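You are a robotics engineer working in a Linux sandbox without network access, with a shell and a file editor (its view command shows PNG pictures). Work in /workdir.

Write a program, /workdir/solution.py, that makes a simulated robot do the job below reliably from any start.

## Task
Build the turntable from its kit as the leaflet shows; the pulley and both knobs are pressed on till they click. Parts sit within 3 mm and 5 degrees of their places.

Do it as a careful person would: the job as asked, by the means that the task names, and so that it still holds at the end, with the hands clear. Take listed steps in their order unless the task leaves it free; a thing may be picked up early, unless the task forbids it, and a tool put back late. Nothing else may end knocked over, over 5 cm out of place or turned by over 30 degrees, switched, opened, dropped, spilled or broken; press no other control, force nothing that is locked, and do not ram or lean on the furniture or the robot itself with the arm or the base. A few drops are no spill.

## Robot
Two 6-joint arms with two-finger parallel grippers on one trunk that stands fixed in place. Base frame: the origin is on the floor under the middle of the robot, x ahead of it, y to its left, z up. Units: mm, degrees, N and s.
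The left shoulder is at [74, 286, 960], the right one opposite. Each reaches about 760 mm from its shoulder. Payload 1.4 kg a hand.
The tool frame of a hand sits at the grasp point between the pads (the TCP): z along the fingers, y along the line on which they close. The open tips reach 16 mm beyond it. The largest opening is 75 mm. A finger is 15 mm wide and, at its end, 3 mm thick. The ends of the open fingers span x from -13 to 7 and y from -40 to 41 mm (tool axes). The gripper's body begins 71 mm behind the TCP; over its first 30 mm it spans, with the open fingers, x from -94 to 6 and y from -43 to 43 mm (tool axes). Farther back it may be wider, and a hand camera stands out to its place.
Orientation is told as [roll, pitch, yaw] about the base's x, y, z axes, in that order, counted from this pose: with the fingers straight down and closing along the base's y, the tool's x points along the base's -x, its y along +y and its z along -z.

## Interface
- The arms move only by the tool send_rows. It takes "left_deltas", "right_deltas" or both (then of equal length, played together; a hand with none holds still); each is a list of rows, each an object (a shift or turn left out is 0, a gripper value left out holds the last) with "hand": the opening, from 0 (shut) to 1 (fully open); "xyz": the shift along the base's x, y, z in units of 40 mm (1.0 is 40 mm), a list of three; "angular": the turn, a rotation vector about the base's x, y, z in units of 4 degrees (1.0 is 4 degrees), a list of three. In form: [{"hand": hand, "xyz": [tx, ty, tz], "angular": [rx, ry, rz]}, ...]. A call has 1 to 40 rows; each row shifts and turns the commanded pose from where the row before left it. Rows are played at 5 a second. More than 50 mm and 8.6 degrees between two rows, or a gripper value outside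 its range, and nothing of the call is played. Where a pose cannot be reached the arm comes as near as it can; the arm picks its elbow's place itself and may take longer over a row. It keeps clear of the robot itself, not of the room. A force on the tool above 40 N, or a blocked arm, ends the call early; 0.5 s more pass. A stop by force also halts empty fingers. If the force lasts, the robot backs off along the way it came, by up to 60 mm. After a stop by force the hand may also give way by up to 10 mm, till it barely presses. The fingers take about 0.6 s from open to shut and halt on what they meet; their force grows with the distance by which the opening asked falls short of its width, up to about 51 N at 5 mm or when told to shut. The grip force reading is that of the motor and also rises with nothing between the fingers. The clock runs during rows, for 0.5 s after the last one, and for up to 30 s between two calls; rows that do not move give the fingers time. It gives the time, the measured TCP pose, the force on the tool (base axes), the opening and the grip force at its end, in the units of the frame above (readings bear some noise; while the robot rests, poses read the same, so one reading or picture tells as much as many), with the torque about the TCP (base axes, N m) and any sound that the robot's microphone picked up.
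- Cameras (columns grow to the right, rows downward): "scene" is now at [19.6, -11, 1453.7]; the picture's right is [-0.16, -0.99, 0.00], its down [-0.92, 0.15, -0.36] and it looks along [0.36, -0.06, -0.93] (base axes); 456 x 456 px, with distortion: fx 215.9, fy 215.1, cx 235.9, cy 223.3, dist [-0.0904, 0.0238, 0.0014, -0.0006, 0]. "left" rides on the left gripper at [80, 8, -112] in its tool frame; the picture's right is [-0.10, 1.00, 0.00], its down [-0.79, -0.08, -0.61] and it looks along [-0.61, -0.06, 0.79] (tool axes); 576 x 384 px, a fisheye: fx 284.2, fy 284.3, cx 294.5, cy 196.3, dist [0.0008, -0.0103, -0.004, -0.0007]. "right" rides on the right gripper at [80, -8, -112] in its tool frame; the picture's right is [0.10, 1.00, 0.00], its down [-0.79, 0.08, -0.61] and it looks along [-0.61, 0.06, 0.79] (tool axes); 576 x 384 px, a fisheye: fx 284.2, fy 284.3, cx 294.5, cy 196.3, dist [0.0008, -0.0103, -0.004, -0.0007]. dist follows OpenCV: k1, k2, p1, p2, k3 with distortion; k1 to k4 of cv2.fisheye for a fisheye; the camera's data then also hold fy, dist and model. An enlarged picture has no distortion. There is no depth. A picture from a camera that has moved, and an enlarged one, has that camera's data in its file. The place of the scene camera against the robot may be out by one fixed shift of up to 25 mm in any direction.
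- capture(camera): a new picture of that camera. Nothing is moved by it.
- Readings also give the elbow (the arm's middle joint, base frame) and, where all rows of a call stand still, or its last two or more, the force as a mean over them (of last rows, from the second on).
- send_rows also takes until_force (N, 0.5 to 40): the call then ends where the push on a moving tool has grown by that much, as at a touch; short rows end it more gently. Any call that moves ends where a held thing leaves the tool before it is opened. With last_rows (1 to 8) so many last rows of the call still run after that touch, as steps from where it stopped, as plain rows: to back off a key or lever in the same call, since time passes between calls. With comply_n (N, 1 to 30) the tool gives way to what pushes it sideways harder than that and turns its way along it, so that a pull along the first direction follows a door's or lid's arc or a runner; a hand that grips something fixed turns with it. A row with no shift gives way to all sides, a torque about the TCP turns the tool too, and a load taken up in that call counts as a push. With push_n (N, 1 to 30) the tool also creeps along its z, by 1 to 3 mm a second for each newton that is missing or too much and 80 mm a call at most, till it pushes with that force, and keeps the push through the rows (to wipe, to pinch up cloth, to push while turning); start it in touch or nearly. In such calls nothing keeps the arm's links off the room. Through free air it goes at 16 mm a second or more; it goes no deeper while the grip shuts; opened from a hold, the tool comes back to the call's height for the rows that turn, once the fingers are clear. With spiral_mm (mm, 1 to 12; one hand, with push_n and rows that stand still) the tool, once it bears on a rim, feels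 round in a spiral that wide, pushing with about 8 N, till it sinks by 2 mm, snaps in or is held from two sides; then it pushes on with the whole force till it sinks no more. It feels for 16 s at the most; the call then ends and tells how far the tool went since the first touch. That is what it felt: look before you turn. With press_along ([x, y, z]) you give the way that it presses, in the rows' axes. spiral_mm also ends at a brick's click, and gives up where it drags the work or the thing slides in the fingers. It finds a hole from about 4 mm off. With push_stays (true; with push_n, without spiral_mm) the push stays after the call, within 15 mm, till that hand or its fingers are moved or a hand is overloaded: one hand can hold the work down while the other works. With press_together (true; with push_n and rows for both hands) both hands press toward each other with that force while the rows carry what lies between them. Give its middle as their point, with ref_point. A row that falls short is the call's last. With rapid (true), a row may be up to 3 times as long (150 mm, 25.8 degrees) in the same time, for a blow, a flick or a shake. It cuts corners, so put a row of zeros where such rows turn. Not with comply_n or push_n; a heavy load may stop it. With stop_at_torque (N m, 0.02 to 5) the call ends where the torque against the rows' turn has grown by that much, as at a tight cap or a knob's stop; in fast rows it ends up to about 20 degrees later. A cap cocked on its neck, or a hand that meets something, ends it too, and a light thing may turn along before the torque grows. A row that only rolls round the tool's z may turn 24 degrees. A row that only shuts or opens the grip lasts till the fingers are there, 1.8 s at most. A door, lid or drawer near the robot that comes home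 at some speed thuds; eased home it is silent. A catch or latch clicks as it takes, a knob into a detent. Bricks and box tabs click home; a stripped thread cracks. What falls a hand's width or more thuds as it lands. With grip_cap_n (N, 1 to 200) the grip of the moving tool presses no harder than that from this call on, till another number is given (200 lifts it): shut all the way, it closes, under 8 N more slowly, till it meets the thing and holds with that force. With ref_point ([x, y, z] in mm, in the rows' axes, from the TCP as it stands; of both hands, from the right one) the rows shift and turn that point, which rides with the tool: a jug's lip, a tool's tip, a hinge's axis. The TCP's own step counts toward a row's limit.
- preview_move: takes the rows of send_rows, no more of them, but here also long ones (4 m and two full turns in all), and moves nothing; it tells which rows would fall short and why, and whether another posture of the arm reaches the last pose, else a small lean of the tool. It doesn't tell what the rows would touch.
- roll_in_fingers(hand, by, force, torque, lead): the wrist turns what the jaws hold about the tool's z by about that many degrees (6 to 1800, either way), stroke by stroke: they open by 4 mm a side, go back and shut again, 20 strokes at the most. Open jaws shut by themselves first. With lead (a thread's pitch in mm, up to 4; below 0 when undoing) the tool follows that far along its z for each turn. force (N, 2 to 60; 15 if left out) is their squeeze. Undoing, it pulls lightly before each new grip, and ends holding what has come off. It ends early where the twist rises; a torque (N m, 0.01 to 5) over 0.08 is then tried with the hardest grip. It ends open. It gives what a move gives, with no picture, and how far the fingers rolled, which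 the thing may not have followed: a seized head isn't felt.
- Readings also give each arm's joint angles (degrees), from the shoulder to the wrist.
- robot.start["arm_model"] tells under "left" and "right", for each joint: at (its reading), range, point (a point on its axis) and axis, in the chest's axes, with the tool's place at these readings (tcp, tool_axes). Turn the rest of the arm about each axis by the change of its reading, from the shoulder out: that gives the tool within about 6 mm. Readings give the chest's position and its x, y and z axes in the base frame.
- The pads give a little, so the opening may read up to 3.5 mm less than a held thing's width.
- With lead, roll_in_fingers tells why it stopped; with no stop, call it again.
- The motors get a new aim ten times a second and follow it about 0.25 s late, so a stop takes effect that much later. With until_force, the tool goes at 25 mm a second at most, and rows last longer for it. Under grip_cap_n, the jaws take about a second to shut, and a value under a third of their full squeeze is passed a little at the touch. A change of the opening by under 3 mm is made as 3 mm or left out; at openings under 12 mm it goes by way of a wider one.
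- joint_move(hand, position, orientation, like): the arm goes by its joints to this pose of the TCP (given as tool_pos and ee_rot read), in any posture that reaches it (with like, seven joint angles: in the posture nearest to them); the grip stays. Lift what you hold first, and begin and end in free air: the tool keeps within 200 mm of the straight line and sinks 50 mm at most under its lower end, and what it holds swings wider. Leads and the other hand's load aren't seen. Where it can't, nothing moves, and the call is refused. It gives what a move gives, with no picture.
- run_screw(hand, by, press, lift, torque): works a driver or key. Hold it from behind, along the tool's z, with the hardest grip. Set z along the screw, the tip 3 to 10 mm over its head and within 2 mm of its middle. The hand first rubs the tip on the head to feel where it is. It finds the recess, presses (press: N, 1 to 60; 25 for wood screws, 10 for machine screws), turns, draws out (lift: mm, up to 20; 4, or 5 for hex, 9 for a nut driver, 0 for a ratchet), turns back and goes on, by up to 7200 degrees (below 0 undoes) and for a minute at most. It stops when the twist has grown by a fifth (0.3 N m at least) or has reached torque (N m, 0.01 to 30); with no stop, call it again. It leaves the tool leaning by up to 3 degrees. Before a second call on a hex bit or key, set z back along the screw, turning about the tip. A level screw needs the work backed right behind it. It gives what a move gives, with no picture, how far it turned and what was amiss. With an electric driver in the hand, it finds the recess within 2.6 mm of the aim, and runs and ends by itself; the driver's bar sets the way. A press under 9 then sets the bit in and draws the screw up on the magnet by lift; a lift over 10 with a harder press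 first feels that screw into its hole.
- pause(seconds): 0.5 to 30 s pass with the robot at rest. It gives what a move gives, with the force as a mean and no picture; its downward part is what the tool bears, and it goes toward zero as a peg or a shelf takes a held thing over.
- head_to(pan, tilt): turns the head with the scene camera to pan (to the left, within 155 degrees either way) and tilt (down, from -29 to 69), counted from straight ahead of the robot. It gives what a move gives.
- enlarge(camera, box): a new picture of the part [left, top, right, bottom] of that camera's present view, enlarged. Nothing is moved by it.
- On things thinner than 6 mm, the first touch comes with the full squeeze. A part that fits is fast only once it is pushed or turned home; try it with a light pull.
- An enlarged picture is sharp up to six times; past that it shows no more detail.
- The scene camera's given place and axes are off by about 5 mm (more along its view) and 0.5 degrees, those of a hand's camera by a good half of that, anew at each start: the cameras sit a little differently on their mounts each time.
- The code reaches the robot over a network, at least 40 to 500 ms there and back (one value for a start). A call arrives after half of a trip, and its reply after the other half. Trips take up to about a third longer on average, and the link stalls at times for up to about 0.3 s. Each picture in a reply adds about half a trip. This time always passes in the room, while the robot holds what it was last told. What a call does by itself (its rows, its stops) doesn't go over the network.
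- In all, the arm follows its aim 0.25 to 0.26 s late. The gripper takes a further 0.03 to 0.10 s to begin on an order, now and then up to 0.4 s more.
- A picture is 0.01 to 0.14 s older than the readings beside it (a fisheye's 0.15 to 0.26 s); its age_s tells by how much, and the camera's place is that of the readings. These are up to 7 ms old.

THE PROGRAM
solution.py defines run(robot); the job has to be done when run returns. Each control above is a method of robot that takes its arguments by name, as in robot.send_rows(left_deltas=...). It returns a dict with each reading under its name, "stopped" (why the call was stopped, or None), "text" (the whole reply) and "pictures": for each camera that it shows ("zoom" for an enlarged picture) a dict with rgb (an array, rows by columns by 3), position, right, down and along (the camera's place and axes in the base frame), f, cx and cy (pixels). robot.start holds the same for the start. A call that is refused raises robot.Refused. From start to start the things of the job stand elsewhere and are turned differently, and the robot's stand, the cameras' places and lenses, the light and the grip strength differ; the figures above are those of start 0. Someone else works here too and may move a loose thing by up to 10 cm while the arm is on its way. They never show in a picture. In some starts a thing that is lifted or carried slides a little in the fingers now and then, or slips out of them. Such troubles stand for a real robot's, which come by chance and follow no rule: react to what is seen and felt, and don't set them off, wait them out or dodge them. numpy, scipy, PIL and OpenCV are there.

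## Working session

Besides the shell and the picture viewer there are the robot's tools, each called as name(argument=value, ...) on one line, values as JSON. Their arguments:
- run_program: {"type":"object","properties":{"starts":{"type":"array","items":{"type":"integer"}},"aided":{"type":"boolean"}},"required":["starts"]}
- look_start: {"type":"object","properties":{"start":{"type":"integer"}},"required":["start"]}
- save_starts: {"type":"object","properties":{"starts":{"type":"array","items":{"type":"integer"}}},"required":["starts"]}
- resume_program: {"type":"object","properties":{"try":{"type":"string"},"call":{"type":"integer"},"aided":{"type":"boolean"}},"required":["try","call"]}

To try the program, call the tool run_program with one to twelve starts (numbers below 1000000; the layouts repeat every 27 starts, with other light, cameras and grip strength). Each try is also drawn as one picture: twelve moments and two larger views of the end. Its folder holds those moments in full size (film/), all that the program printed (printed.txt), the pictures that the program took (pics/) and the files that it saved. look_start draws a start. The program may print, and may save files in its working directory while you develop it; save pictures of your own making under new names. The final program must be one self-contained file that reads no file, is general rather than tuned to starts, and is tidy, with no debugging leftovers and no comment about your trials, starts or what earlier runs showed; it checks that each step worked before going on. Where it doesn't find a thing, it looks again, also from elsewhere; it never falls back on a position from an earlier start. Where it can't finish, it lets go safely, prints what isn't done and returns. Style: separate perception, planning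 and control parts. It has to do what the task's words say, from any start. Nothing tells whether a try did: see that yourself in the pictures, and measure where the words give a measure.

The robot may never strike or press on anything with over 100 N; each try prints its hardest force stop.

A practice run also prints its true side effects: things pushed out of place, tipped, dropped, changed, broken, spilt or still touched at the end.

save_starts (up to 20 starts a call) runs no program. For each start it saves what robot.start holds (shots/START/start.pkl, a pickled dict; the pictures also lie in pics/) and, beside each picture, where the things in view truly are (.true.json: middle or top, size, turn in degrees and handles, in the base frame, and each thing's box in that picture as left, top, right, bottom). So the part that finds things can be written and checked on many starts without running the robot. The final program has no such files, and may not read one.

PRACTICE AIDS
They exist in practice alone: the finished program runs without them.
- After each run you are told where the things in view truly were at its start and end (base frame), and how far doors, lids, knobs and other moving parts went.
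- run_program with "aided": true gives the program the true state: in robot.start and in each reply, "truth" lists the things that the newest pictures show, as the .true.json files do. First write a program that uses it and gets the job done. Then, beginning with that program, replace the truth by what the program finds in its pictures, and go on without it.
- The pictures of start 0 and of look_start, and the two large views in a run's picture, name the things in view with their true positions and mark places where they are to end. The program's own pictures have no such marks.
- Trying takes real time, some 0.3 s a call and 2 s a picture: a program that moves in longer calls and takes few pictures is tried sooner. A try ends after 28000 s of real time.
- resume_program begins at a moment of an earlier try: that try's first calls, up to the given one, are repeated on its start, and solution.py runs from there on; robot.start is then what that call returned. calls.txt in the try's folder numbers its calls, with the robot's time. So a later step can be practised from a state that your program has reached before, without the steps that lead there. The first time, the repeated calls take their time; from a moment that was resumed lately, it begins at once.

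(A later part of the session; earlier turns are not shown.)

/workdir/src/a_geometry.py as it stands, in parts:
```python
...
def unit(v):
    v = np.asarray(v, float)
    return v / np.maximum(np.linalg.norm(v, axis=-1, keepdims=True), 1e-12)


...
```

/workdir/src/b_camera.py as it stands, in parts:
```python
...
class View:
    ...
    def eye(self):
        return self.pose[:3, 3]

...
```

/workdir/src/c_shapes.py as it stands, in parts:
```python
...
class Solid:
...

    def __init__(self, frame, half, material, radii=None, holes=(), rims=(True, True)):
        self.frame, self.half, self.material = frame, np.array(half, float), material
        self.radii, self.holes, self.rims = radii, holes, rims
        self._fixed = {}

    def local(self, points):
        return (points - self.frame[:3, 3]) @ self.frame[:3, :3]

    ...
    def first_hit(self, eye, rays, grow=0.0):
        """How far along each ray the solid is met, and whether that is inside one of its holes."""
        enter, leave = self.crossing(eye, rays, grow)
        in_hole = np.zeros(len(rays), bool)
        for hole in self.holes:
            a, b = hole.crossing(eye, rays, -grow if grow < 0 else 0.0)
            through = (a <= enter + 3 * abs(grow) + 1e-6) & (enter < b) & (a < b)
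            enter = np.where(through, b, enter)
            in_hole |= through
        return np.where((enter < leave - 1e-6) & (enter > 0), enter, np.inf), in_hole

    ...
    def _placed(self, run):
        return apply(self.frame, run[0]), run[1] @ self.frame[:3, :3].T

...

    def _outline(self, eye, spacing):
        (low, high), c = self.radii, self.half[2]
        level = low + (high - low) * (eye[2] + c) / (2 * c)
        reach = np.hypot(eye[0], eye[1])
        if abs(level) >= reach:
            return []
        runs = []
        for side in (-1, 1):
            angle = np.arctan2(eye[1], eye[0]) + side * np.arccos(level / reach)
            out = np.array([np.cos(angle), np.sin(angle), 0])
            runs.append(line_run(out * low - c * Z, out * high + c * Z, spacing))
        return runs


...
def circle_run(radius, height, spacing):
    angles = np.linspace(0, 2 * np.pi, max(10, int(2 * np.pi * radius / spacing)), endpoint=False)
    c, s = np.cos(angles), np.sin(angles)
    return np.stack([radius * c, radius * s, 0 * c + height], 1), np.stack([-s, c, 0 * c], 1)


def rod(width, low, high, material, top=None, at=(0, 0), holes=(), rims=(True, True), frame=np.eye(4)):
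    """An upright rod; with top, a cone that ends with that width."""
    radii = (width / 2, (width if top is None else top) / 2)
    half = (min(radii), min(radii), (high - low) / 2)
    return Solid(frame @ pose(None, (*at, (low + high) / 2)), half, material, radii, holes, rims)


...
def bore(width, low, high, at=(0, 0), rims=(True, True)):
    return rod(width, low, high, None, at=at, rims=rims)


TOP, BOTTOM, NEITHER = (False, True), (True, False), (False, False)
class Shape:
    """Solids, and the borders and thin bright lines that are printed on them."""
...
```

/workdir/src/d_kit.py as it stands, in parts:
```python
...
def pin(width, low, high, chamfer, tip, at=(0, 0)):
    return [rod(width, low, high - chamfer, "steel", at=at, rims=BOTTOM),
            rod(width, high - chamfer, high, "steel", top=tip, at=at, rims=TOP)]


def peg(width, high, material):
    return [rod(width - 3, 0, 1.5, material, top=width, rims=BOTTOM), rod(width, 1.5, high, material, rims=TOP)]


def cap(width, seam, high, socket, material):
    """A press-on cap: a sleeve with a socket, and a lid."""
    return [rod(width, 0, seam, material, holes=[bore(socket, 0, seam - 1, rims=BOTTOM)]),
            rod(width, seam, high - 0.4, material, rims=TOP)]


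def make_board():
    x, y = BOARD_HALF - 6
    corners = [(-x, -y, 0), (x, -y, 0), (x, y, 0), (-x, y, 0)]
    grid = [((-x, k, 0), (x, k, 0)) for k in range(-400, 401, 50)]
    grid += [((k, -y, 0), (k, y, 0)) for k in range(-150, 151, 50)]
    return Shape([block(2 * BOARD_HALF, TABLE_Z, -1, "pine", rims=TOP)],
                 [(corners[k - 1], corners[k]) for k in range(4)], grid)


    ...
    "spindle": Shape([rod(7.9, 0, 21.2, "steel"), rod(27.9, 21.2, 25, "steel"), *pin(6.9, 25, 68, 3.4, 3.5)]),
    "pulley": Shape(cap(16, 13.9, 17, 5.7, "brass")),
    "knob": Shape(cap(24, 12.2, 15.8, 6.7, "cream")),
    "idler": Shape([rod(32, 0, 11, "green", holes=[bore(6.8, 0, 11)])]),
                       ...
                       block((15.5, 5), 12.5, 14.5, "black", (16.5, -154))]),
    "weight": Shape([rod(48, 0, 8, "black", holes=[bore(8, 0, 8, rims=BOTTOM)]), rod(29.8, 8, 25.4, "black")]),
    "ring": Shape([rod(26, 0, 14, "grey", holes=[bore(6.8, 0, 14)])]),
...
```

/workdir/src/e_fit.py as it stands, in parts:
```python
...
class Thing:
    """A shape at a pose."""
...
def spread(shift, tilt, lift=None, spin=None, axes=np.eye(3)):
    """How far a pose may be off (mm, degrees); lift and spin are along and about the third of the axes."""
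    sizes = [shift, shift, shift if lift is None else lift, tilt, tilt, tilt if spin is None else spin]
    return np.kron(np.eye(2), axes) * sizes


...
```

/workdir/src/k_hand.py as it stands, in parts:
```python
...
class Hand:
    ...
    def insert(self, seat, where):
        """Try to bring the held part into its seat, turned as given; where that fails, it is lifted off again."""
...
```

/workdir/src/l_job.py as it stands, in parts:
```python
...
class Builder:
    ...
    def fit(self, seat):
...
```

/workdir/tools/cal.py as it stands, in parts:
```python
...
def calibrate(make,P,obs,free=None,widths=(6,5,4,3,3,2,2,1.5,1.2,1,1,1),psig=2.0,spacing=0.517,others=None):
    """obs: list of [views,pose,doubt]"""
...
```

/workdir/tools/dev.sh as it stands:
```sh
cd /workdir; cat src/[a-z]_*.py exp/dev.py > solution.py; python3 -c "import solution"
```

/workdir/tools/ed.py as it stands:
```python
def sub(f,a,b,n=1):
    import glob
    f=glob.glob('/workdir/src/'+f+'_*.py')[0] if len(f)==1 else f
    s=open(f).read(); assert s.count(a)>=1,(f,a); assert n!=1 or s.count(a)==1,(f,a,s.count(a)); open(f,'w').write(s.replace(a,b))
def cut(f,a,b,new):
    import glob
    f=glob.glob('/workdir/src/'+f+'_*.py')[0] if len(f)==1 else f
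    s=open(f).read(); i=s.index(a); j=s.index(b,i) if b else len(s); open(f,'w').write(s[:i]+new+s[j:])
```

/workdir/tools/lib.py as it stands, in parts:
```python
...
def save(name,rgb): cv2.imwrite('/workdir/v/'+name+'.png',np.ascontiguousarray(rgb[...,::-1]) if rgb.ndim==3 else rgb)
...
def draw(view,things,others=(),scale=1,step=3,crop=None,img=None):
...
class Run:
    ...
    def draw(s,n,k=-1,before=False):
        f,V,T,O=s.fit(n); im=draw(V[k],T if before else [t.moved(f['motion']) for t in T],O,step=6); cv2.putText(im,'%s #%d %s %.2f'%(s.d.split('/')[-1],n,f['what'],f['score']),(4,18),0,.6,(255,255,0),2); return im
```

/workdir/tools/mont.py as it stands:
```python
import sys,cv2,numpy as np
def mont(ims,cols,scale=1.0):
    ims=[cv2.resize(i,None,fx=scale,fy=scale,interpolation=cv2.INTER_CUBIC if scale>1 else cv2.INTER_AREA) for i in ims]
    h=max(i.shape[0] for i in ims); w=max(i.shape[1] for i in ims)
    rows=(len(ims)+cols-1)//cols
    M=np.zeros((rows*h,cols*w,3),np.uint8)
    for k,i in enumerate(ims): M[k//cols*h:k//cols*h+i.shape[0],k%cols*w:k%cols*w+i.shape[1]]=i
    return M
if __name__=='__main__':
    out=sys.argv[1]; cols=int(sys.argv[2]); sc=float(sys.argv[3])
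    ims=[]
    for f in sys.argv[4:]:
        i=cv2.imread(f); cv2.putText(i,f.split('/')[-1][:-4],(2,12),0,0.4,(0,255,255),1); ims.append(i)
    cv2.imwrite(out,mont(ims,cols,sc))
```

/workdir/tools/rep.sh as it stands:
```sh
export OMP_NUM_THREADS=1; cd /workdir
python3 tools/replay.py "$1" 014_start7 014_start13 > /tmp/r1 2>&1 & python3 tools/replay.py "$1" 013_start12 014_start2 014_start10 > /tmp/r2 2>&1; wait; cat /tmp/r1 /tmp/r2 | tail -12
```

```bash
cd /workdir && cat tools/cal.py && cat tools/lib.py && cat tools/show.py
```

```text
from lib import *
def raw_edges(shape,eye,spacing):
    runs=[run for solid in shape.solids for run in solid.edges(eye,spacing)]+[line_run(a,b,spacing) for a,b in shape.borders]
    n=sum(len(r[0]) for r in runs); runs+=[line_run(a,b,2*spacing) for a,b in shape.lines]
    p,t=(np.concatenate(c) for c in zip(*runs)); return p,t,np.arange(len(p))>=n
def calibrate(make,P,obs,free=None,widths=(6,5,4,3,3,2,2,1.5,1.2,1,1,1),psig=2.0,spacing=0.517,others=None):
    """obs: list of [views,pose,doubt]"""
    free=list(P) if free is None else free; n=len(free); P=dict(P); P0=dict(P)
    states=[np.zeros(6) for _ in obs]; pose0=[o[1] for o in obs]
    for w in widths:
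        sh=make(**P); pert=[make(**{**P,k:P[k]+1e-6}) for k in free]
        H=np.eye(n+6*len(obs)); g=np.zeros(len(H)); H[:n,:n]/=psig**2; g[:n]=[(P0[k]-P[k])/psig**2 for k in free]
        for i,(views,T,doubt) in enumerate(obs):
            idx=np.r_[0:n,n+6*i:n+6*i+6]; g[idx[n:]]=-states[i]
            for v in views:
                eye=apply(inverse(T),v.eye); sp=spacing*(1 if v.focal[0]>500 and norm(eye)<500 else 4)
                p,t,thin=raw_edges(sh,eye,sp); W=apply(T,p)
                k=np.flatnonzero(v.holds(v.project(W),4)&(unit(W-v.eye)@v.pose[:3,2]>0.55)); k=k[~sh.hides(eye,p[k])]
                if v.covered is not None: k=k[~v.covered(v,W[k])]
                if not len(k): continue
                o=Outline.__new__(Outline); o.view=v;o.points=W[k];o.thin=thin[k];o.pixels=v.project(W[k]);o.normals=unit(v.project(W[k]+.05*t[k]@T[:3,:3].T)-o.pixels)[:,::-1]*(1,-1)
                J=np.array([((v.project(apply(T,raw_edges(q,eye,sp)[0][k]))-o.pixels)*o.normals).sum(1)/1e-6 for q in pert]).T.reshape(len(k),n)
                J=np.hstack([J,o.slopes(apply(T,sh.middle))@doubt])
                ww=w if sp==spacing else max(0.8,w/3)
                pl,tr=o.matches(int(3*ww+1),4); s=tr**2*np.exp(-.5*(pl/ww)**2); s/=((s.sum(1)+.2)*ww**2)[:,None]
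                H[np.ix_(idx,idx)]+=J.T@(J*s.sum(1)[:,None]); g[idx]+=J.T@(s*pl).sum(1)
        d=np.linalg.solve(H,g)
        for j,k in enumerate(free): P[k]+=d[j]
        for i,o in enumerate(obs):
            states[i]=states[i]+d[n+6*i:n+6*i+6]; o[1]=twist(o[2]@states[i],apply(pose0[i],sh.middle))@pose0[i]
    sd=np.sqrt(np.diag(np.linalg.inv(H)))
    print('  '.join(f'{k}={P[k]:.2f}'+(f'(±{sd[j]:.1f})' if sd[j]>.08 else '') for j,k in enumerate(free)))
    return P
GM=np.zeros((384,576),np.uint8); cv2.fillPoly(GM,[(np.array([[292,196],[236,285],[140,365],[180,500],[590,500],[615,370],[478,196],[455,300],[455,405],[380,405],[380,370],[300,358]])/1.3).astype(np.int32)],1)
def calviews(s):
    out=[]
    for c in pickle.load(open(f'/workdir/runs/007_start{s}/cal.pkl','rb')):
        v=View(c['pic']); v.pose=c['pose']; v.covered=lambda v,p: sample(GM,v.project(p))>0
        zs=[]
        for n,z in c['zooms']: z=View(z); z.pose=v.pose; z.name=n; zs.append(z)
        out.append([v]+zs)
    return out
def boardof(s):
    B=np.array([t for t in truth(s) if 'board' in t['name']][0]['centre'],float); B[2]=759; return B
import glob,os,json,pickle,sys,time
for _f in sorted(glob.glob('/workdir/src/[a-y]_*.py')):
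    exec(compile(open(_f).read(),_f,'exec'))
from mont import mont
np.set_printoptions(precision=2,suppress=True,linewidth=170)
def loadpic(f):
    p=json.load(open(f[:-4]+'.json')); p['rgb']=cv2.imread(f)[...,::-1]; return p
def loadview(f): return View(loadpic(f))
def save(name,rgb): cv2.imwrite('/workdir/v/'+name+'.png',np.ascontiguousarray(rgb[...,::-1]) if rgb.ndim==3 else rgb)
def truth(s):
    T={}
    for c in ['scene','left','right']:
        for t in json.load(open(f'/workdir/shots/{s%27}/pics/000_{c}.true.json'))['things']:
            T[(t['name'],tuple(t['centre']))]=t
    return list(T.values())
def draw(view,things,others=(),scale=1,step=3,crop=None,img=None):
    o=Outline(view,things,others,step); sup=o.support()
    im=view.rgb if img is None else img; off=np.zeros(2)
    if crop is not None:
        c=np.rint(view.project(things[0].middle) if np.isscalar(crop) else crop[:2]).astype(int); h=crop if np.isscalar(crop) else crop[2]
        im=cv2.getRectSubPix(im,(2*h+1,2*h+1),(float(c[0]),float(c[1]))); off=c-h
    im=cv2.resize(im,None,fx=scale,fy=scale,interpolation=cv2.INTER_CUBIC)
    for p,s in zip(o.pixels,sup):
        q=(p-off+0.5)*scale-0.5
        cv2.circle(im,(int(q[0]*16),int(q[1]*16)),10,(0,255,255) if s>0.4 else (255,0,255),-1,cv2.LINE_AA,4)
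    return im
def find_board_dev(v,s):
    B=np.array([t for t in truth(s) if 'board' in t['name']][0]['centre'],float); B[2]=759
    v.pose=shifted(v.told,-B)
    P=[t for t in truth(s) if 'plinth' in t['name']][0]
    pl=Thing(PLINTH,pose(turn(Z,P['yaw']),[P['centre'][0]-B[0],P['centre'][1]-B[1],0]),'plinth')
    base=[Thing(BOARD,np.eye(4)),Thing(HOLDERS,np.eye(4))]
    f=locate_camera([v],base,spread(12,0.5),np.zeros(3),[pl],step=10,tries=4000)
    f=locate_camera([v],base,spread(2,0.3),np.zeros(3),[pl],step=6)
    return B,pl,base,f
def rd(r,h): return pose(Rotation.from_euler('xyz',r[h+'_ee_rot'],degrees=True).as_matrix()@FINGERS_DOWN,r[h+'_tool_pos'])
def plot(E,labels=(),size=(1700,250),lim=None):
    E=np.array(E,float).reshape(len(E),-1); W,H=size; im=np.full((H,W,3),255,np.uint8); lo,hi=(E.min(),E.max()) if lim is None else lim
    fy=lambda y:H-8-(y-lo)/(hi-lo+1e-9)*(H-16); xs=np.linspace(30,W-5,len(E)); st=10**np.floor(np.log10((hi-lo)/1.5+1e-9))
    for y in np.arange(np.ceil(lo/st)*st,hi+1e-9,st): cv2.line(im,(0,int(fy(y))),(W,int(fy(y))),(210,210,210)); cv2.putText(im,'%g'%round(y,4),(0,int(fy(y))),0,.35,(0,0,0))
    for k in range(E.shape[1]): cv2.polylines(im,[np.c_[xs,fy(E[:,k])].astype(np.int32)],False,[(220,0,0),(0,160,0),(0,0,255),(0,0,0),(200,0,200),(0,170,170)][k%6],1,cv2.LINE_AA)
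    for i,t in labels: cv2.putText(im,str(t),(int(xs[i]),10),0,.35,(0,0,0)); cv2.line(im,(int(xs[i]),0),(int(xs[i]),H),(230,230,230))
    return im
def short(n): return 'tone arm' if n=='tone arm' else 'idler' if 'idler' in n else n.split()[-1]
def mosaic(d): return stitch([loadview(f) for f in sorted(glob.glob(f'/workdir/runs/{d}/pics/*zoom.png'))[:10]])
class Run:
    def __init__(s,d):
        s.d=d=glob.glob(f'/workdir/runs/{d}')[-1]; calls=[l.split() for l in open(d+'/calls.txt') if l.strip()]
        s.pic=dict(zip([int(c[0]) for c in calls if c[3] in('capture','enlarge')],sorted([f for f in glob.glob(d+'/pics/*.png') if '/000_' not in f],key=lambda f:int(os.path.basename(f).split('_')[0]))))
        if os.path.exists(d+'/log.pkl'): s.log,s.fits=pickle.load(open(d+'/log.pkl','rb'))
    def im(s,c): return cv2.imread(s.pic[c])[...,::-1].copy()
    def things(s,L): return [Thing({'board':BOARD,'holders':HOLDERS,'plinth':PLINTH,'leaflet':LEAFLET,**SHAPES}[n],p,n) for n,p in L]
    def fit(s,n):
        f=s.fits[n]; V=[]
        for (c,_),p in f['views']:
            v=loadview(s.pic[c]); v.pose=p; v.covered=lambda seen,pts,f=f: fingers_hide(f['gap'],f['mount'][:3,3],apply(f['mount']@inverse(seen.pose),pts)); V.append(v)
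        return f,V,s.things(f['things']),s.things(f['others'])
    def draw(s,n,k=-1,before=False):
        f,V,T,O=s.fit(n); im=draw(V[k],T if before else [t.moved(f['motion']) for t in T],O,step=6); cv2.putText(im,'%s #%d %s %.2f'%(s.d.split('/')[-1],n,f['what'],f['score']),(4,18),0,.6,(255,255,0),2); return im
import sys; sys.path.insert(0,'/workdir/tools')
from lib import *
ims=[]; S=int(sys.argv[1])
for a in sys.argv[2:]:
    if '_' in a: r=Run(a); continue
    im=r.im(int(a[1:])) if a[0]=='c' else r.draw(int(a[1:]),0) if a[0]=='w' else r.draw(int(a))
    if a[0]=='c': cv2.putText(im,a,(4,22),0,.8,(255,255,0),2)
    k=S/max(im.shape[:2]); im=cv2.resize(im,None,fx=k,fy=k,interpolation=cv2.INTER_AREA); o=np.zeros((S,S,3),np.uint8); o[:im.shape[0],:im.shape[1]]=im[:S,:S]; ims.append(o)
save('a',mont(ims,min(len(ims),1700//S)))
```

```bash
cd /workdir && cat > /tmp/e.py <<'EOF'
exec(open('tools/ed.py').read())
sub('c',"""holes=(), rims=(True, True)):
        self.frame, self.half, self.material = frame, np.array(half, float), material
        self.radii, self.holes, self.rims = radii, holes, rims
""","""holes=(), rims=(True, True), fillet=0.0):
        self.frame, self.half, self.material = frame, np.array(half, float), material
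        self.radii, self.holes, self.rims, self.fillet = radii, holes, rims, fillet
""")
sub('c',"""        for hole in self.holes:
            runs += hole.edges""","""        if self.fillet:
            runs.append(self._placed(self._rounded_rim(self.local(eye), spacing)))
        for hole in self.holes:
            runs += hole.edges""")
sub('c',"""    def _outline(self, eye, spacing):""","""    def _rounded_rim(self, eye, spacing):
        \"\"\"Where the rounded top of a rod shows an edge; the points are drawn out of the solid, toward the eye.\"\"\"
        points, tangents = circle_run(self.radii[1] - self.fillet, self.half[2] - self.fillet, spacing)
        out, sight = np.cross(tangents, Z), unit(eye - points)
        normals = unit(np.abs(sight[:, 2:]) * out + np.abs((sight * out).sum(1, keepdims=True)) * Z)
        return points + self.fillet * (normals + sight), tangents

    def _outline(self, eye, spacing):""")
sub('c',"""rims=(True, True), frame=np.eye(4)):
    \"\"\"An upright rod; with top, a cone that ends with that width.\"\"\"""","""rims=(True, True), frame=np.eye(4), fillet=0.0):
    \"\"\"An upright rod; with top, a cone that ends with that width; with fillet, its upper rim is rounded.\"\"\"""")
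sub('c',"half, material, radii, holes, rims)","half, material, radii, holes, rims, fillet)")
EOF
python3 /tmp/e.py; cat > /tmp/ck.py <<'EOF'
import sys; sys.path.insert(0,'/workdir/tools')
from cal import *
def observations(kind,per=4):
    obs=[]
    for d in ('014_start7','014_start13','013_start12','014_start2','014_start10','013_start5'):
        r=Run(d); C={}
        for f in r.fits:
            if f['things'][0][0]==kind and f['what'] in('track','measure_held','measure_fitted') and f['score']>0.55: C[f['views'][-1][0]]=f['n']
        N=list(C.values())
        for n in N[::max(1,len(N)//per)]:
            f,V,T,O=r.fit(n); obs.append([V[-1:],f['motion']@T[0].pose,spread(3,3,3,0.01)])
    return obs
kind=sys.argv[1]
obs=observations(kind,6); print(len(obs))
if kind in('knob','pulley'):
    W={'knob':24,'pulley':16}[kind]
    mk=lambda seam,high,f,w2: Shape([rod(W,0,seam,'cream'),rod(w2,seam,high,'cream',rims=NEITHER,fillet=f)])
    P=dict(seam=12,high=16,f=1.2,w2=24) if kind=='knob' else dict(seam=13.9,high=17,f=0.8,w2=16)
elif kind=='motor':
    mk=lambda h0,w,high,f,t: Shape([*peg(32,h0,'blue'),rod(w,h0,high,'steel',rims=BOTTOM,fillet=f),*pin(5,high,t,1.5,3.2)]); P=dict(h0=30,w=28.7,high=34,f=0.8,t=46)
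elif kind=='weight':
    mk=lambda h0,w,high,f: Shape([rod(48,0,h0,'black'),rod(w,h0,high,'black',rims=BOTTOM,fillet=f)]); P=dict(h0=8,w=30,high=26,f=1.2)
elif kind=='pillar':
    mk=lambda h0,high,f,t: Shape([*peg(16,h0,'steel'),rod(28,h0,high,'steel',rims=BOTTOM,fillet=f),*pin(8,high,t,3,4.1)]); P=dict(h0=18,high=52,f=0.6,t=74)
P=calibrate(mk,P,obs,widths=(4,3,3,2,2,1.5,1.5,1.2,1.2))
ims=[cv2.resize(draw(o[0][0],[Thing(mk(**P),o[1])],step=8),(420,420),interpolation=cv2.INTER_AREA) for o in obs[::len(obs)//8][:8]]
save('a_'+kind,mont(ims,4))
EOF
export OMP_NUM_THREADS=1; (python3 /tmp/ck.py knob; python3 /tmp/ck.py motor;python3 /tmp/ck.py pillar ) > /tmp/o1 2>&1 & (python3 /tmp/ck.py pulley; python3 /tmp/ck.py weight) > /tmp/o2 2>&1; wait; cat /tmp/o1 /tmp/o2
```

```text
43
seam=11.77  high=16.10  f=1.59  w2=23.89
41
h0=30.07  w=28.58  high=33.42  f=-0.18  t=46.06
48
h0=18.66  high=52.40  f=0.08  t=74.48
47
seam=13.76  high=17.10  f=-0.05  w2=15.31
57
h0=7.89  w=29.79  high=26.45  f=2.78
```

View /workdir/v/a_knob.png

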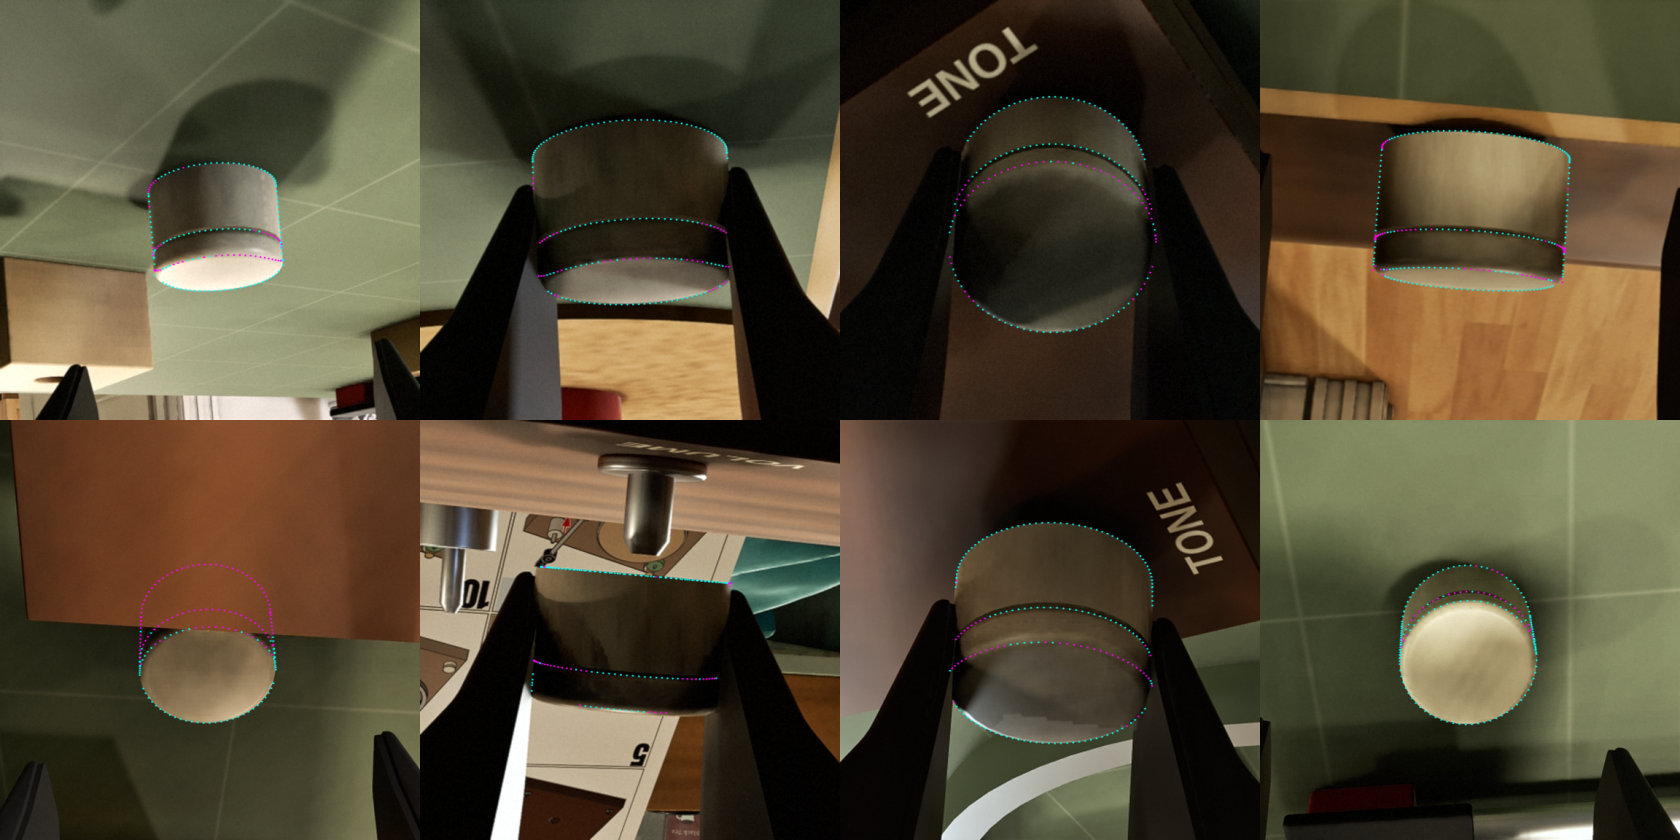

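View /workdir/v/a_pulley.png

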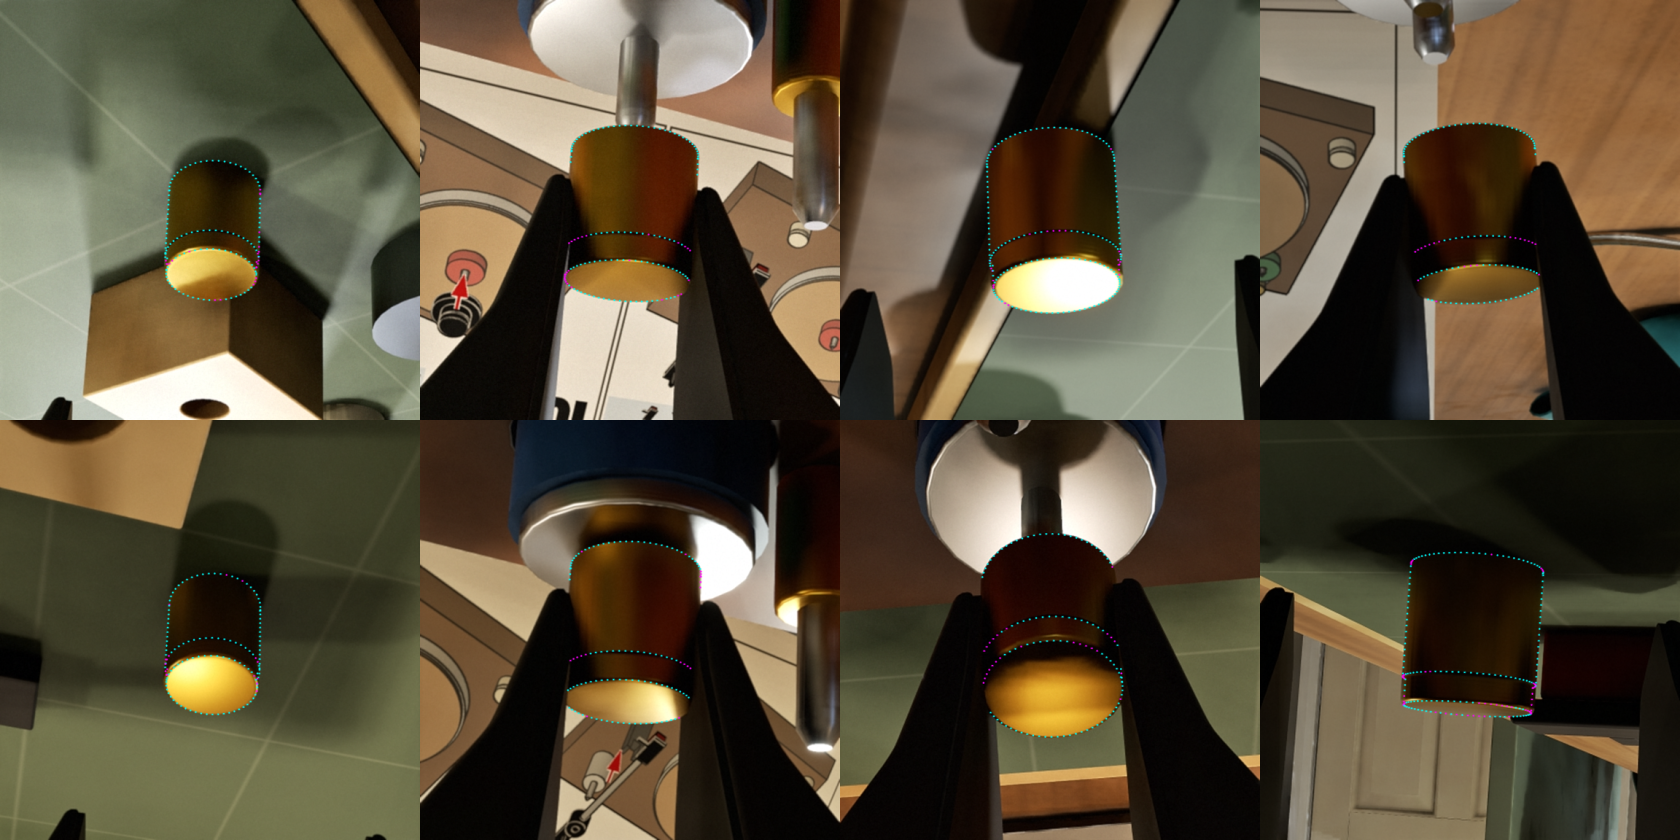

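```bash
cd /workdir && cat > /tmp/e.py <<'EOF'
exec(open('tools/ed.py').read())
cut('d',"def cap(","def make_board",'''def sleeve(width, high, socket, material):
    return rod(width, 0, high, material, holes=[bore(socket, 0, high - 1, rims=BOTTOM)])


''')
sub('d','Shape(cap(16, 13.9, 17, 5.7, "brass"))','Shape([sleeve(16, 13.8, 5.7, "brass"), rod(15.4, 13.8, 17, "brass", rims=TOP)])')
sub('d','Shape(cap(24, 12.2, 15.8, 6.7, "cream"))','Shape([sleeve(24, 11.8, 6.7, "cream"), rod(24, 11.8, 16, "cream", rims=NEITHER, fillet=1.5)])')
sub('d','rod(29.8, 8, 25.4, "black")','\n                     rod(29.8, 8, 26.2, "black", rims=BOTTOM, fillet=2.4)')
sub('d',', \n',',\n')
EOF
python3 /tmp/e.py && sh tools/dev.sh && sh tools/rep.sh "OPT.update(W=10,lift=0.4)"; grep -n "15\.[48]\|25\.4\|16\.6" src/*.py | head
```

```text
014_start7 innov 1.85 2.19 score 0.53 min 0.33 fails 500 miss [0.96 0.43] nominal [0.97 0.59] worst tone k@38:2.4 rest@9:1.5 spindl@30:1.4 79s
014_start13 innov 1.56 2.81 score 0.58 min 0.45 fails 0 miss [0.77 0.41] nominal [0.76 0.55] worst spindl@71:1.6 motor@48:1.3 rest@0:1.2 43s
013_start12 innov 1.43 1.85 score 0.58 min 0.41 fails 0 miss [0.77 0.6 ] nominal [0.9  0.55] worst idler@46:-1.4 platte@24:-1.3 rest@0:1.3 46s
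014_start2 innov 1.22 1.48 score 0.59 min 0.46 fails 0 miss [1.1  0.89] nominal [1.27 0.98] worst volume@60:3.2 pulley@10:1.4 tone a@24:-1.3 47s
014_start10 innov 1.13 1.28 score 0.63 min 0.47 fails 0 miss [0.77 0.48] nominal [0.76 0.55] worst spindl@25:1.7 tone k@24:-1.1 tone a@20:-1.0 46s
src/d_kit.py:63:    "pulley": Shape([sleeve(16, 13.8, 5.7, "brass"), rod(15.4, 13.8, 17, "brass", rims=TOP)]),
```

```bash
cd /workdir && cat src/i_plan.py
```

```text
# ============================================================================
# Planning: grips, routes and paths
# ============================================================================

# Where the pads may sit on each part: width, place, span of the gripped faces, heights, bearings of the hand.
ACROSS_TUBE = [side + off for side in (90, 270) for off in range(-45, 46, 15)]
HOLDS = {
    "bearing": [(32, (0, 0), (18, 30), (24, 27, 28.5, 30), [0])],
    "motor": [(32, (0, 0), (0, 30), (16, 24, 27, 28.5, 30), [0])],
    "spindle": [(7, (0, 0), (25, 64), (36, 44, 52, 58), [0])],
    "pulley": [(16, (0, 0), (0, 17), (9, 11, 13), [0])],
    "knob": [(24, (0, 0), (0, 16), (9, 11, 13), [0])],
    "idler": [(32, (0, 0), (0, 11), (6, 9, 10, 11.5), [0])],
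    "platter": [(12, (x, 0), (0, 14), (10, 12), [0, 180]) for x in (28, 38, 50)],
    "mat": [(38, (0, 0), (3, 15), (12.5, 14, 15), [0])],
    "rest": [(14, (0, 0), (18, 56), (38, 50), [0]), (22, (0, 0), (18, 68), (38, 50, 60), [90])],
    "pillar": [(28, (0, 0), (18, 52), (23, 31, 39, 47), [0]), (16, (0, 0), (0, 16), (10,), [0])],
    "tone arm": [(24, (0, 0), (0, 18), (10, 12.5, 17), ACROSS_TUBE), (9, (0, -42), (0, 18), (9.5, 11.5), [90, 270])],
    "weight": [(30, (0, 0), (8, 26), (18, 20, 22), [0]), (48, (0, 0), (0, 8), (5,), [0])],
    "ring": [(26, (0, 0), (0, 14), (8, 10, 12), [0])],
}
PINCH = np.array([0.0, 0.0, 9.5])       # the middle of the pads, in the hand's frame
LEAST_OPENING = 10.0                    # beyond a part's width
RIGHTS_ITSELF = {"knob": 30, "ring": 30, "idler": 30, "weight": 30, "pulley": 20, "motor": 18, "bearing": 10}
STOP_COST = 6.0
LIFT = 25.0
HOVER = 12.0
ABOVE_PARTS = 105.0                     # the height at which an empty hand passes over any loose part

Grips = namedtuple("Grips", "poses widths costs")
Leg = namedtuple("Leg", "cost side part grip width")


@cache
def grips_for(kind):
    """Poses of the hand in a part's frame. Thin parts that lie are taken with the very tips."""
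    pitches = list(range(-70, 76, 5))
    if SHAPES[kind].radius < 60 and kind not in TWO_SIDED:
        pitches += [sign * pitch for sign in (1, -1) for pitch in (*range(80, 180, 10), 125, 135, 145)]
    grips = []
    for width, place, (low, high), heights, bearings in HOLDS[kind]:
        for height, bearing, pitch in product(heights, bearings, pitches):
            rotation = turn(Z, bearing) @ turn(Y, -pitch) @ FINGERS_DOWN
            for inset in (0, 3) if width <= 16 and kind not in SYMMETRY and 30 <= abs(pitch) <= 150 else (0,):
                point = np.array([*place, height if abs(pitch) <= 90 else low + high - height], float)
                point -= inset * np.sign(pitch) * turn(Z, bearing)[:, 0]
                cost = 0.3 * max(0, height + 6 - high) + 0.02 * height + 0.04 * norm(place) + 0.3 * inset
                grips.append((pose(rotation, point - rotation @ PINCH), width, cost))
    return Grips(*(np.array(column, float) for column in zip(*grips)))


@cache
def equal_turns(step):
    return np.array([pose(turn(Z, yaw)) for yaw in range(0, 360, step)])


def hand_balls(hands, gaps):
    local = HAND_BALLS + np.multiply.outer(np.multiply.outer(gaps, HAND_SIDES / 2), Y)
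    return local @ np.swapaxes(hands[..., :3, :3], -1, -2) + hands[..., None, :3, 3]


def distances(centres, reach, obstacles):
    """For each solid of the obstacles, the balls that come within their reach of it, and how near."""
    rows, balls = (index.ravel() for index in np.indices(centres.shape[:2]))
    centres = centres.reshape(-1, 3)
    for thing in obstacles:
        skin, near = apply(thing.pose, thing.shape.skin), np.arange(len(centres))
        for axis in (2, 1, 0):
            low, high = skin[:, axis].min(), skin[:, axis].max()
            near = near[np.abs(centres[near, axis] - (low + high) / 2) < (high - low) / 2 + reach[balls[near]]]
        local = apply(inverse(thing.pose), centres[near])
        for solid in thing.shape.solids if len(near) else ():
            yield rows[near], balls[near], solid.distance(local)


def crowding(hands, gaps, obstacles, strict=1.0):
    """The cost of hand poses for coming near things; the farther from the tips, the more room is wanted."""
    margins = 1.4 + 0.04 * np.linalg.norm(HAND_BALLS - (0, 0, 15), axis=1)
    total = np.zeros(len(hands))
    for rows, balls, distance in distances(hand_balls(hands, gaps), HAND_RADII + 4 * margins, obstacles):
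        room = np.full(len(hands), np.inf)
        np.minimum.at(room, rows, (distance - HAND_RADII[balls]) / margins[balls])
        cost = 8 * np.exp(-1.8 * np.abs(room)) + 60 * np.maximum(0.9 * strict - room, 0)
        total += np.where(room > 0.3 * strict, cost, np.inf)
    return total


def straining(model, hands, stroke, strict=1.0):
    """The cost of hand poses, and of rising from them, for coming near the end of the arm's reach."""
    posture, spare = model.posture_for(hands)
    spare = np.minimum(spare, model.posture_for(shifted(hands, stroke * Z))[1])
    cost = 8 * np.exp(-np.abs(spare) / 2.8) + 8 * np.maximum(4 * strict - spare, 0) + (posture[..., 5] / 180) ** 2
    return np.where(spare > 1.5 * strict, cost, np.inf)


def opening_for(hand, width, obstacles, most):
    """The widest opening for which there is room."""
    gaps = np.linspace(min(width + most, FULL_GAP), width + 7, 8)
    costs = np.minimum(crowding(np.array([hand] * len(gaps)), gaps, obstacles, 0), 99)
    return gaps[np.argmax(costs <= min(costs[-1], 50) + 0.25)] if costs[-1] < 99 else gaps[-1]


class Router:
    """Plans how a part gets to its seat: by which hand and grip, and by way of which stops on the board.

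    Tables of costs run over places of the part, hands, grips and the turns that leave the part the same.
    """

    def __init__(self, kind, goal, stroke, models, obstacles, failed=()):
        self.kind, self.stroke, self.models, self.obstacles, self.failed = kind, stroke, models, obstacles, failed
        self.shape, self.grips = SHAPES[kind], grips_for(kind)
        self.turns = equal_turns(SYMMETRY.get(kind, 10))
        self.goals = goal @ equal_turns(15)[:6 if kind == "platter" else 1]
        self.goal_costs = np.minimum(np.arange(len(self.goals)), 1) * 4.0
        self.stops = []         # batches of places, their turns, and the cost of going on from each
        self.breadth = 0
        self.onward = self._cheapest(self._table(self.goals, self.turns, self.grips, stroke), self.goal_costs)

    def first_leg(self, part, hands, inertia):
        """How to pick the part up where it is; the inertia is the cost of turning a hand from how it is now."""
        places = np.array([part.pose] + [upended(part).pose] * (self.kind in TWO_SIDED))
        table = self._table(places, self.turns, self.grips, LIFT)
        grips = self.turns[None] @ self.grips.poses[:, None]
        for k, side in enumerate(self.models):
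            change = np.abs(places[:, None, None] @ grips - hands[side])[..., :3, :3].max((-1, -2))
            table[:, k] += inertia * np.minimum(1, 3 * change) ** 2
        while self._worth_more_stops((table + self.onward[..., None]).min()) and np.isfinite(table.min()):
            self._add_stops()
        totals = table + self.onward[..., None]
        place, side, grip, step = np.unravel_index(totals.argmin(), totals.shape)
        return Leg(totals.min(), list(self.models)[side], places[place], grips[grip, step], self.grips.widths[grip])

    def next_place(self, side, held, width, to_seat=True):
        """Where to take a part that is held so: its pose there, or None, and whether that is its seat."""
        grip = Grips(inverse(held)[None], np.array([width]), np.zeros(1))
        while True:
            best = (np.inf, None, False)
            for places, turns, onward in [(self.goals, self.turns, self.goal_costs - 4)] * to_seat + self.stops:
                if self.kind not in SYMMETRY:
                    turns = turns @ pose(turn(Z, 90 - np.degrees(np.arctan2(held[1, 1], held[1, 0]))))
                seat = places is self.goals
                table = self._table(places, turns, grip, self.stroke if seat else LIFT, 0.4)
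                totals = table[:, list(self.models).index(side), 0] + onward[:, None]
                if totals.min(initial=np.inf) < best[0]:
                    place, step = np.unravel_index(totals.argmin(), totals.shape)
                    best = (totals.min(), places[place] @ turns[step], seat)
            if not self._worth_more_stops(best[0]):
                return best[1:]
            self._add_stops()

    def _worth_more_stops(self, cost):
        return cost > 10 + 12 * self.breadth and self.breadth < 2

    def _table(self, places, turns, grips, stroke, strict=1.0):
        hands = places[:, None, None] @ turns[None, None] @ grips.poses[None, :, None]
        shape = hands.shape[:3]
        hands, grip = hands.reshape(-1, 4, 4), np.indices(shape)[1].ravel()
        costs = np.full((len(self.models), len(hands)), np.inf)
        level = np.flatnonzero((hands[:, 2, 2] < -0.2) & (np.abs(hands[:, 2, 1]) < 0.65))
        for some in np.array_split(level, 1 + len(level) // 4000):
            costs[:, some] = [straining(model, hands[some], stroke, strict) for model in self.models.values()]
            some = some[np.isfinite(costs[:, some]).any(0)]
            lean = np.degrees(np.arccos(np.minimum(-hands[some, 2, 2], 1)))
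            widths = grips.widths[grip[some]]
            room = np.maximum(crowding(hands[some], widths + LEAST_OPENING, self.obstacles, strict),
                              crowding(hands[some], widths, [t for t in self.obstacles if t is not TABLE], strict))
            costs[:, some] += room + (lean / 35) ** 2 + grips.costs[grip[some]] / 2
        if grips is self.grips:
            costs += self._grip_costs[:, grip] / 2
        return costs.reshape(-1, *shape).swapaxes(0, 1)

    @cached_property
    def _grip_costs(self):
        """For each hand, the cost of coming near the part itself, and of gripping it in a way that has failed."""
        room = crowding(self.grips.poses, self.grips.widths + LEAST_OPENING, [Thing(self.shape, np.eye(4))])
        costs = np.array([room] * len(self.models))
        for leg in self.failed:
            unlike = np.linalg.norm(self.grips.poses[:, 2, :3] - leg.grip[2, :3], axis=1)
            costs[list(self.models).index(leg.side)] += 1 + 3 * np.exp(-(unlike / 0.3) ** 2)
        return costs

    @staticmethod
    def _cheapest(table, onward):
        return (table.min(-1) + onward[:, None, None]).min(0, initial=np.inf)

    def _add_stops(self):
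        """Also think of setting the part down on the way: upright at first, then leaning or lying too."""
        self.breadth += 1
        spots = lattice(25 - BOARD_HALF, BOARD_HALF - 25, 41.2).reshape(-1, 3)
        batches = []
        for rotation, turns, penalty, falls_upright in self._attitudes():
            places = shifted(np.array([resting(self.shape, rotation)] * len(spots)), spots)
            if not falls_upright:
                free = self._free(places)
            table = self._table(places[free], turns, self.grips, LIFT).min(-1, keepdims=True)
            batches.append((places[free], turns, penalty, table, batches[0][3] if falls_upright else table))
        for _ in range(4):
            self.stops = [(places, turns, STOP_COST + penalty + (leaving[..., 0] + self.onward).min((1, 2)))
                          for places, turns, penalty, _, leaving in batches]
            for batch, stop in zip(batches, self.stops):
                self.onward = np.minimum(self.onward, self._cheapest(batch[3], stop[2]))

    def _attitudes(self):
        """Ways to set the part down: its rotation, equal turns, a penalty, and whether it then falls upright."""
        if self.kind in SYMMETRY:
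            yaws = range(0, SYMMETRY[self.kind], 30)
            ways = [(turn(Z, yaw), self.turns, 0, False) for yaw in yaws]
        else:
            ways = [(np.eye(3), equal_turns(20), 3 * (self.kind == "spindle"), False)]
        if self.breadth > 1 and self.shape.radius < 60:
            headings = [turn(Z, yaw) for yaw in range(0, 360, 30)]
            leans = [share * RIGHTS_ITSELF[self.kind] for share in (0.5, 1) if self.kind in RIGHTS_ITSELF]
            ways += [(heading @ turn(Y, lean), equal_turns(180), 1 + k, True)
                     for k, lean in enumerate(leans) for heading in headings]
            if self.kind != "idler":
                lying = turn(Y, LYING_TILT.get(self.kind, 90))
                ways += [(heading @ lying, equal_turns(180), 2, False) for heading in headings]
        return ways

    def _free(self, places):
        """Which places leave room round the part, well within the board."""
        skin = self.shape.skin[::2] @ places[0, :3, :3].T + places[:, None, :3, 3]
        free = (np.abs(skin[..., :2]) < BOARD_HALF - 6).all((1, 2))
        others = [thing for thing in self.obstacles if thing is not TABLE]
        for rows, _, distance in distances(skin, np.full(skin.shape[1], 14), others):
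            free[rows[distance < 14]] = False
        return free


def eased(count):
    return (1 - np.cos(np.pi * np.arange(1, count + 1) / count)) / 2


def straight(start, goal, pace=30.0):
    """Hand poses along a straight line, one for each row."""
    rows = max(norm((goal - start)[:3, 3]) / pace, angle_of(goal @ inverse(start)) / 7)
    return [between(start, goal, share) for share in eased(int(1.6 * rows) + 1)]


def swing(model, start, goal, pace=40.0):
    """Hand poses along which the joints turn evenly."""
    a, b = (model.posture_for(hand)[0] for hand in (start, goal))
    probe = model.hand_at(np.linspace(a, b, 11))
    rows = 10 * max(max(norm((q - p)[:3, 3]) / pace, angle_of(q @ inverse(p)) / 7.5) for p, q in zip(probe, probe[1:]))
    return list(model.hand_at(a + np.outer(eased(int(1.6 * rows) + 1), b - a)))


def raised(model, hand, rise):
    """The hand's pose that much higher, and drawn in as far as the arm's reach demands."""
    out = unit((hand[:3, 3] - model.root) * (1, 1, 0))
    shifts = np.outer(sorted(range(-200, 100, 4), key=abs), out) + rise * Z
    spare = model.posture_for(shifted(np.array([hand] * len(shifts)), shifts))[1]
    return shifted(hand, shifts[np.argmax(np.minimum(spare, np.clip(model.posture_for(hand)[1], 2, 4) - 0.01))])


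def plan_path(model, start, goal, gap, load, obstacles):
    """The lowest way up, across and down that keeps the hand and the points of its load clear."""
    radii = np.concatenate([HAND_RADII, np.zeros(len(load))])
    far = norm((goal - start)[:2, 3]) > 50
    lowest = max(start[2, 3], goal[2, 3], ABOVE_PARTS if far and not len(load) else 0)
    best = (np.inf, None)
    for tucked, rise in product((False, True), range(0, 211, 15)):
        marks = [raised(model, hand, lowest + rise - hand[2, 3]) for hand in (start, goal)]
        if tucked:
            marks[1:1] = [drawn_in(model, hand) for hand in marks]
        path = straight(start, marks[0])
        for a, b in zip(marks, marks[1:]):
            path += swing(model, a, b)
        hands = model.hand_at(model.posture_for(np.array([start] + path + straight(marks[-1], goal)))[0])
        centres = np.concatenate([hand_balls(hands, gap), [apply(hand, load) for hand in hands]], 1)
        centres = np.concatenate([centres[:1], (centres[1:] + centres[:-1]) / 2, centres[1:]])
        aside = np.minimum(*(np.linalg.norm((centres - centres[k])[..., :2], axis=-1) for k in (0, -1)))
        wanted, lacks = np.minimum(0.5 * aside - 1, 16) + radii, np.zeros(len(centres))
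        for rows, balls, distance in distances(centres, radii + 16, obstacles):
            np.maximum.at(lacks, rows, (wanted[rows, balls] - distance) * (aside[rows, balls] > 1))
        lack = (lacks ** 3).sum()
        if lack < 0.7 * best[0]:
            best = (lack, hands[1:])
            plan_path.lack = lacks.max(); plan_path.info = (tucked, rise, centres[lacks.argmax()], aside[lacks.argmax()], wanted[lacks.argmax()], hands)  # DEV
        if lack < 1:
            break
    return best[1]


def drawn_in(model, hand):
    """An easy pose with the fingers down, at the bearing and the height of the given one."""
    bearing = turn(Z, model.posture_for(hand)[0][0])
    return pose(bearing @ FINGERS_DOWN, (*(model.root + 380 * bearing[:, 0])[:2], hand[2, 3]))


def spots_to_search(bench, eye, radius):
    """The middles of patches that cover the table, first those that are hidden from the eye or in doubt."""
    spots = lattice(*TABLE_AREA, 12, 6).reshape(-1, 3)
    spots[bench.plinth.distance(spots + 20 * Z) < 0, 2] += DECK_Z
    things = [thing for thing in bench.things()[1:] if thing is not bench.leaflet]
    clear = np.min([thing.distance(spots + 3 * Z) for thing in things], 0) > 7
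    spots = spots[clear & ~bench.leaflet.hides(eye, spots, 0)]
    weights = 0.02 + np.any([thing.hides(eye, spots, 3) for thing in things], 0)
    for thing in bench.refuted:
        weights += np.linalg.norm(spots - thing.middle, axis=1) < 25
    near = np.linalg.norm((spots[:, None] - spots[::3])[..., :2], axis=-1) < radius
    while (weights @ near).max() > 0.6:
        patch = near[:, (weights @ near).argmax()]
        yield (spots[patch & (weights > 0)].min(0) + spots[patch & (weights > 0)].max(0)) / 2
        weights[patch] = 0


def lookout(model, mount, spot, obstacles):
    """The cost and the pose of a hand high up whose camera looks steeply down on a spot, past the fingers."""
    low, high = JOINT_LIMITS.T * (0.6, 0.9, 1, 0.9, 0.4, 0.9) + np.outer((18, -10), np.arange(6) == 2)
    hands = model.hand_at(np.random.default_rng(0).uniform(low, high, (150000, 6)))
    hands = hands[(np.abs(hands[:, 2, 3] - 190) < 50) & (hands[:, 2, 2] < -0.6)]
    cameras = hands @ mount
    sights = spot - cameras[:, :3, 3]
    aimed = (unit(sights) * (cameras[:, :3, :3] @ turn(X, 20)[:, 2])).sum(1)
    costs = 400 * (1 - aimed) + 12 * unit(sights)[:, 2] + np.abs(np.linalg.norm(sights, axis=1) - 330) / 40
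    best = np.argsort(costs)[:300]
    costs = costs[best] + 5 * crowding(hands[best], np.full(len(best), FULL_GAP), obstacles, 3)
    return costs.min(), hands[best[costs.argmin()]]
```

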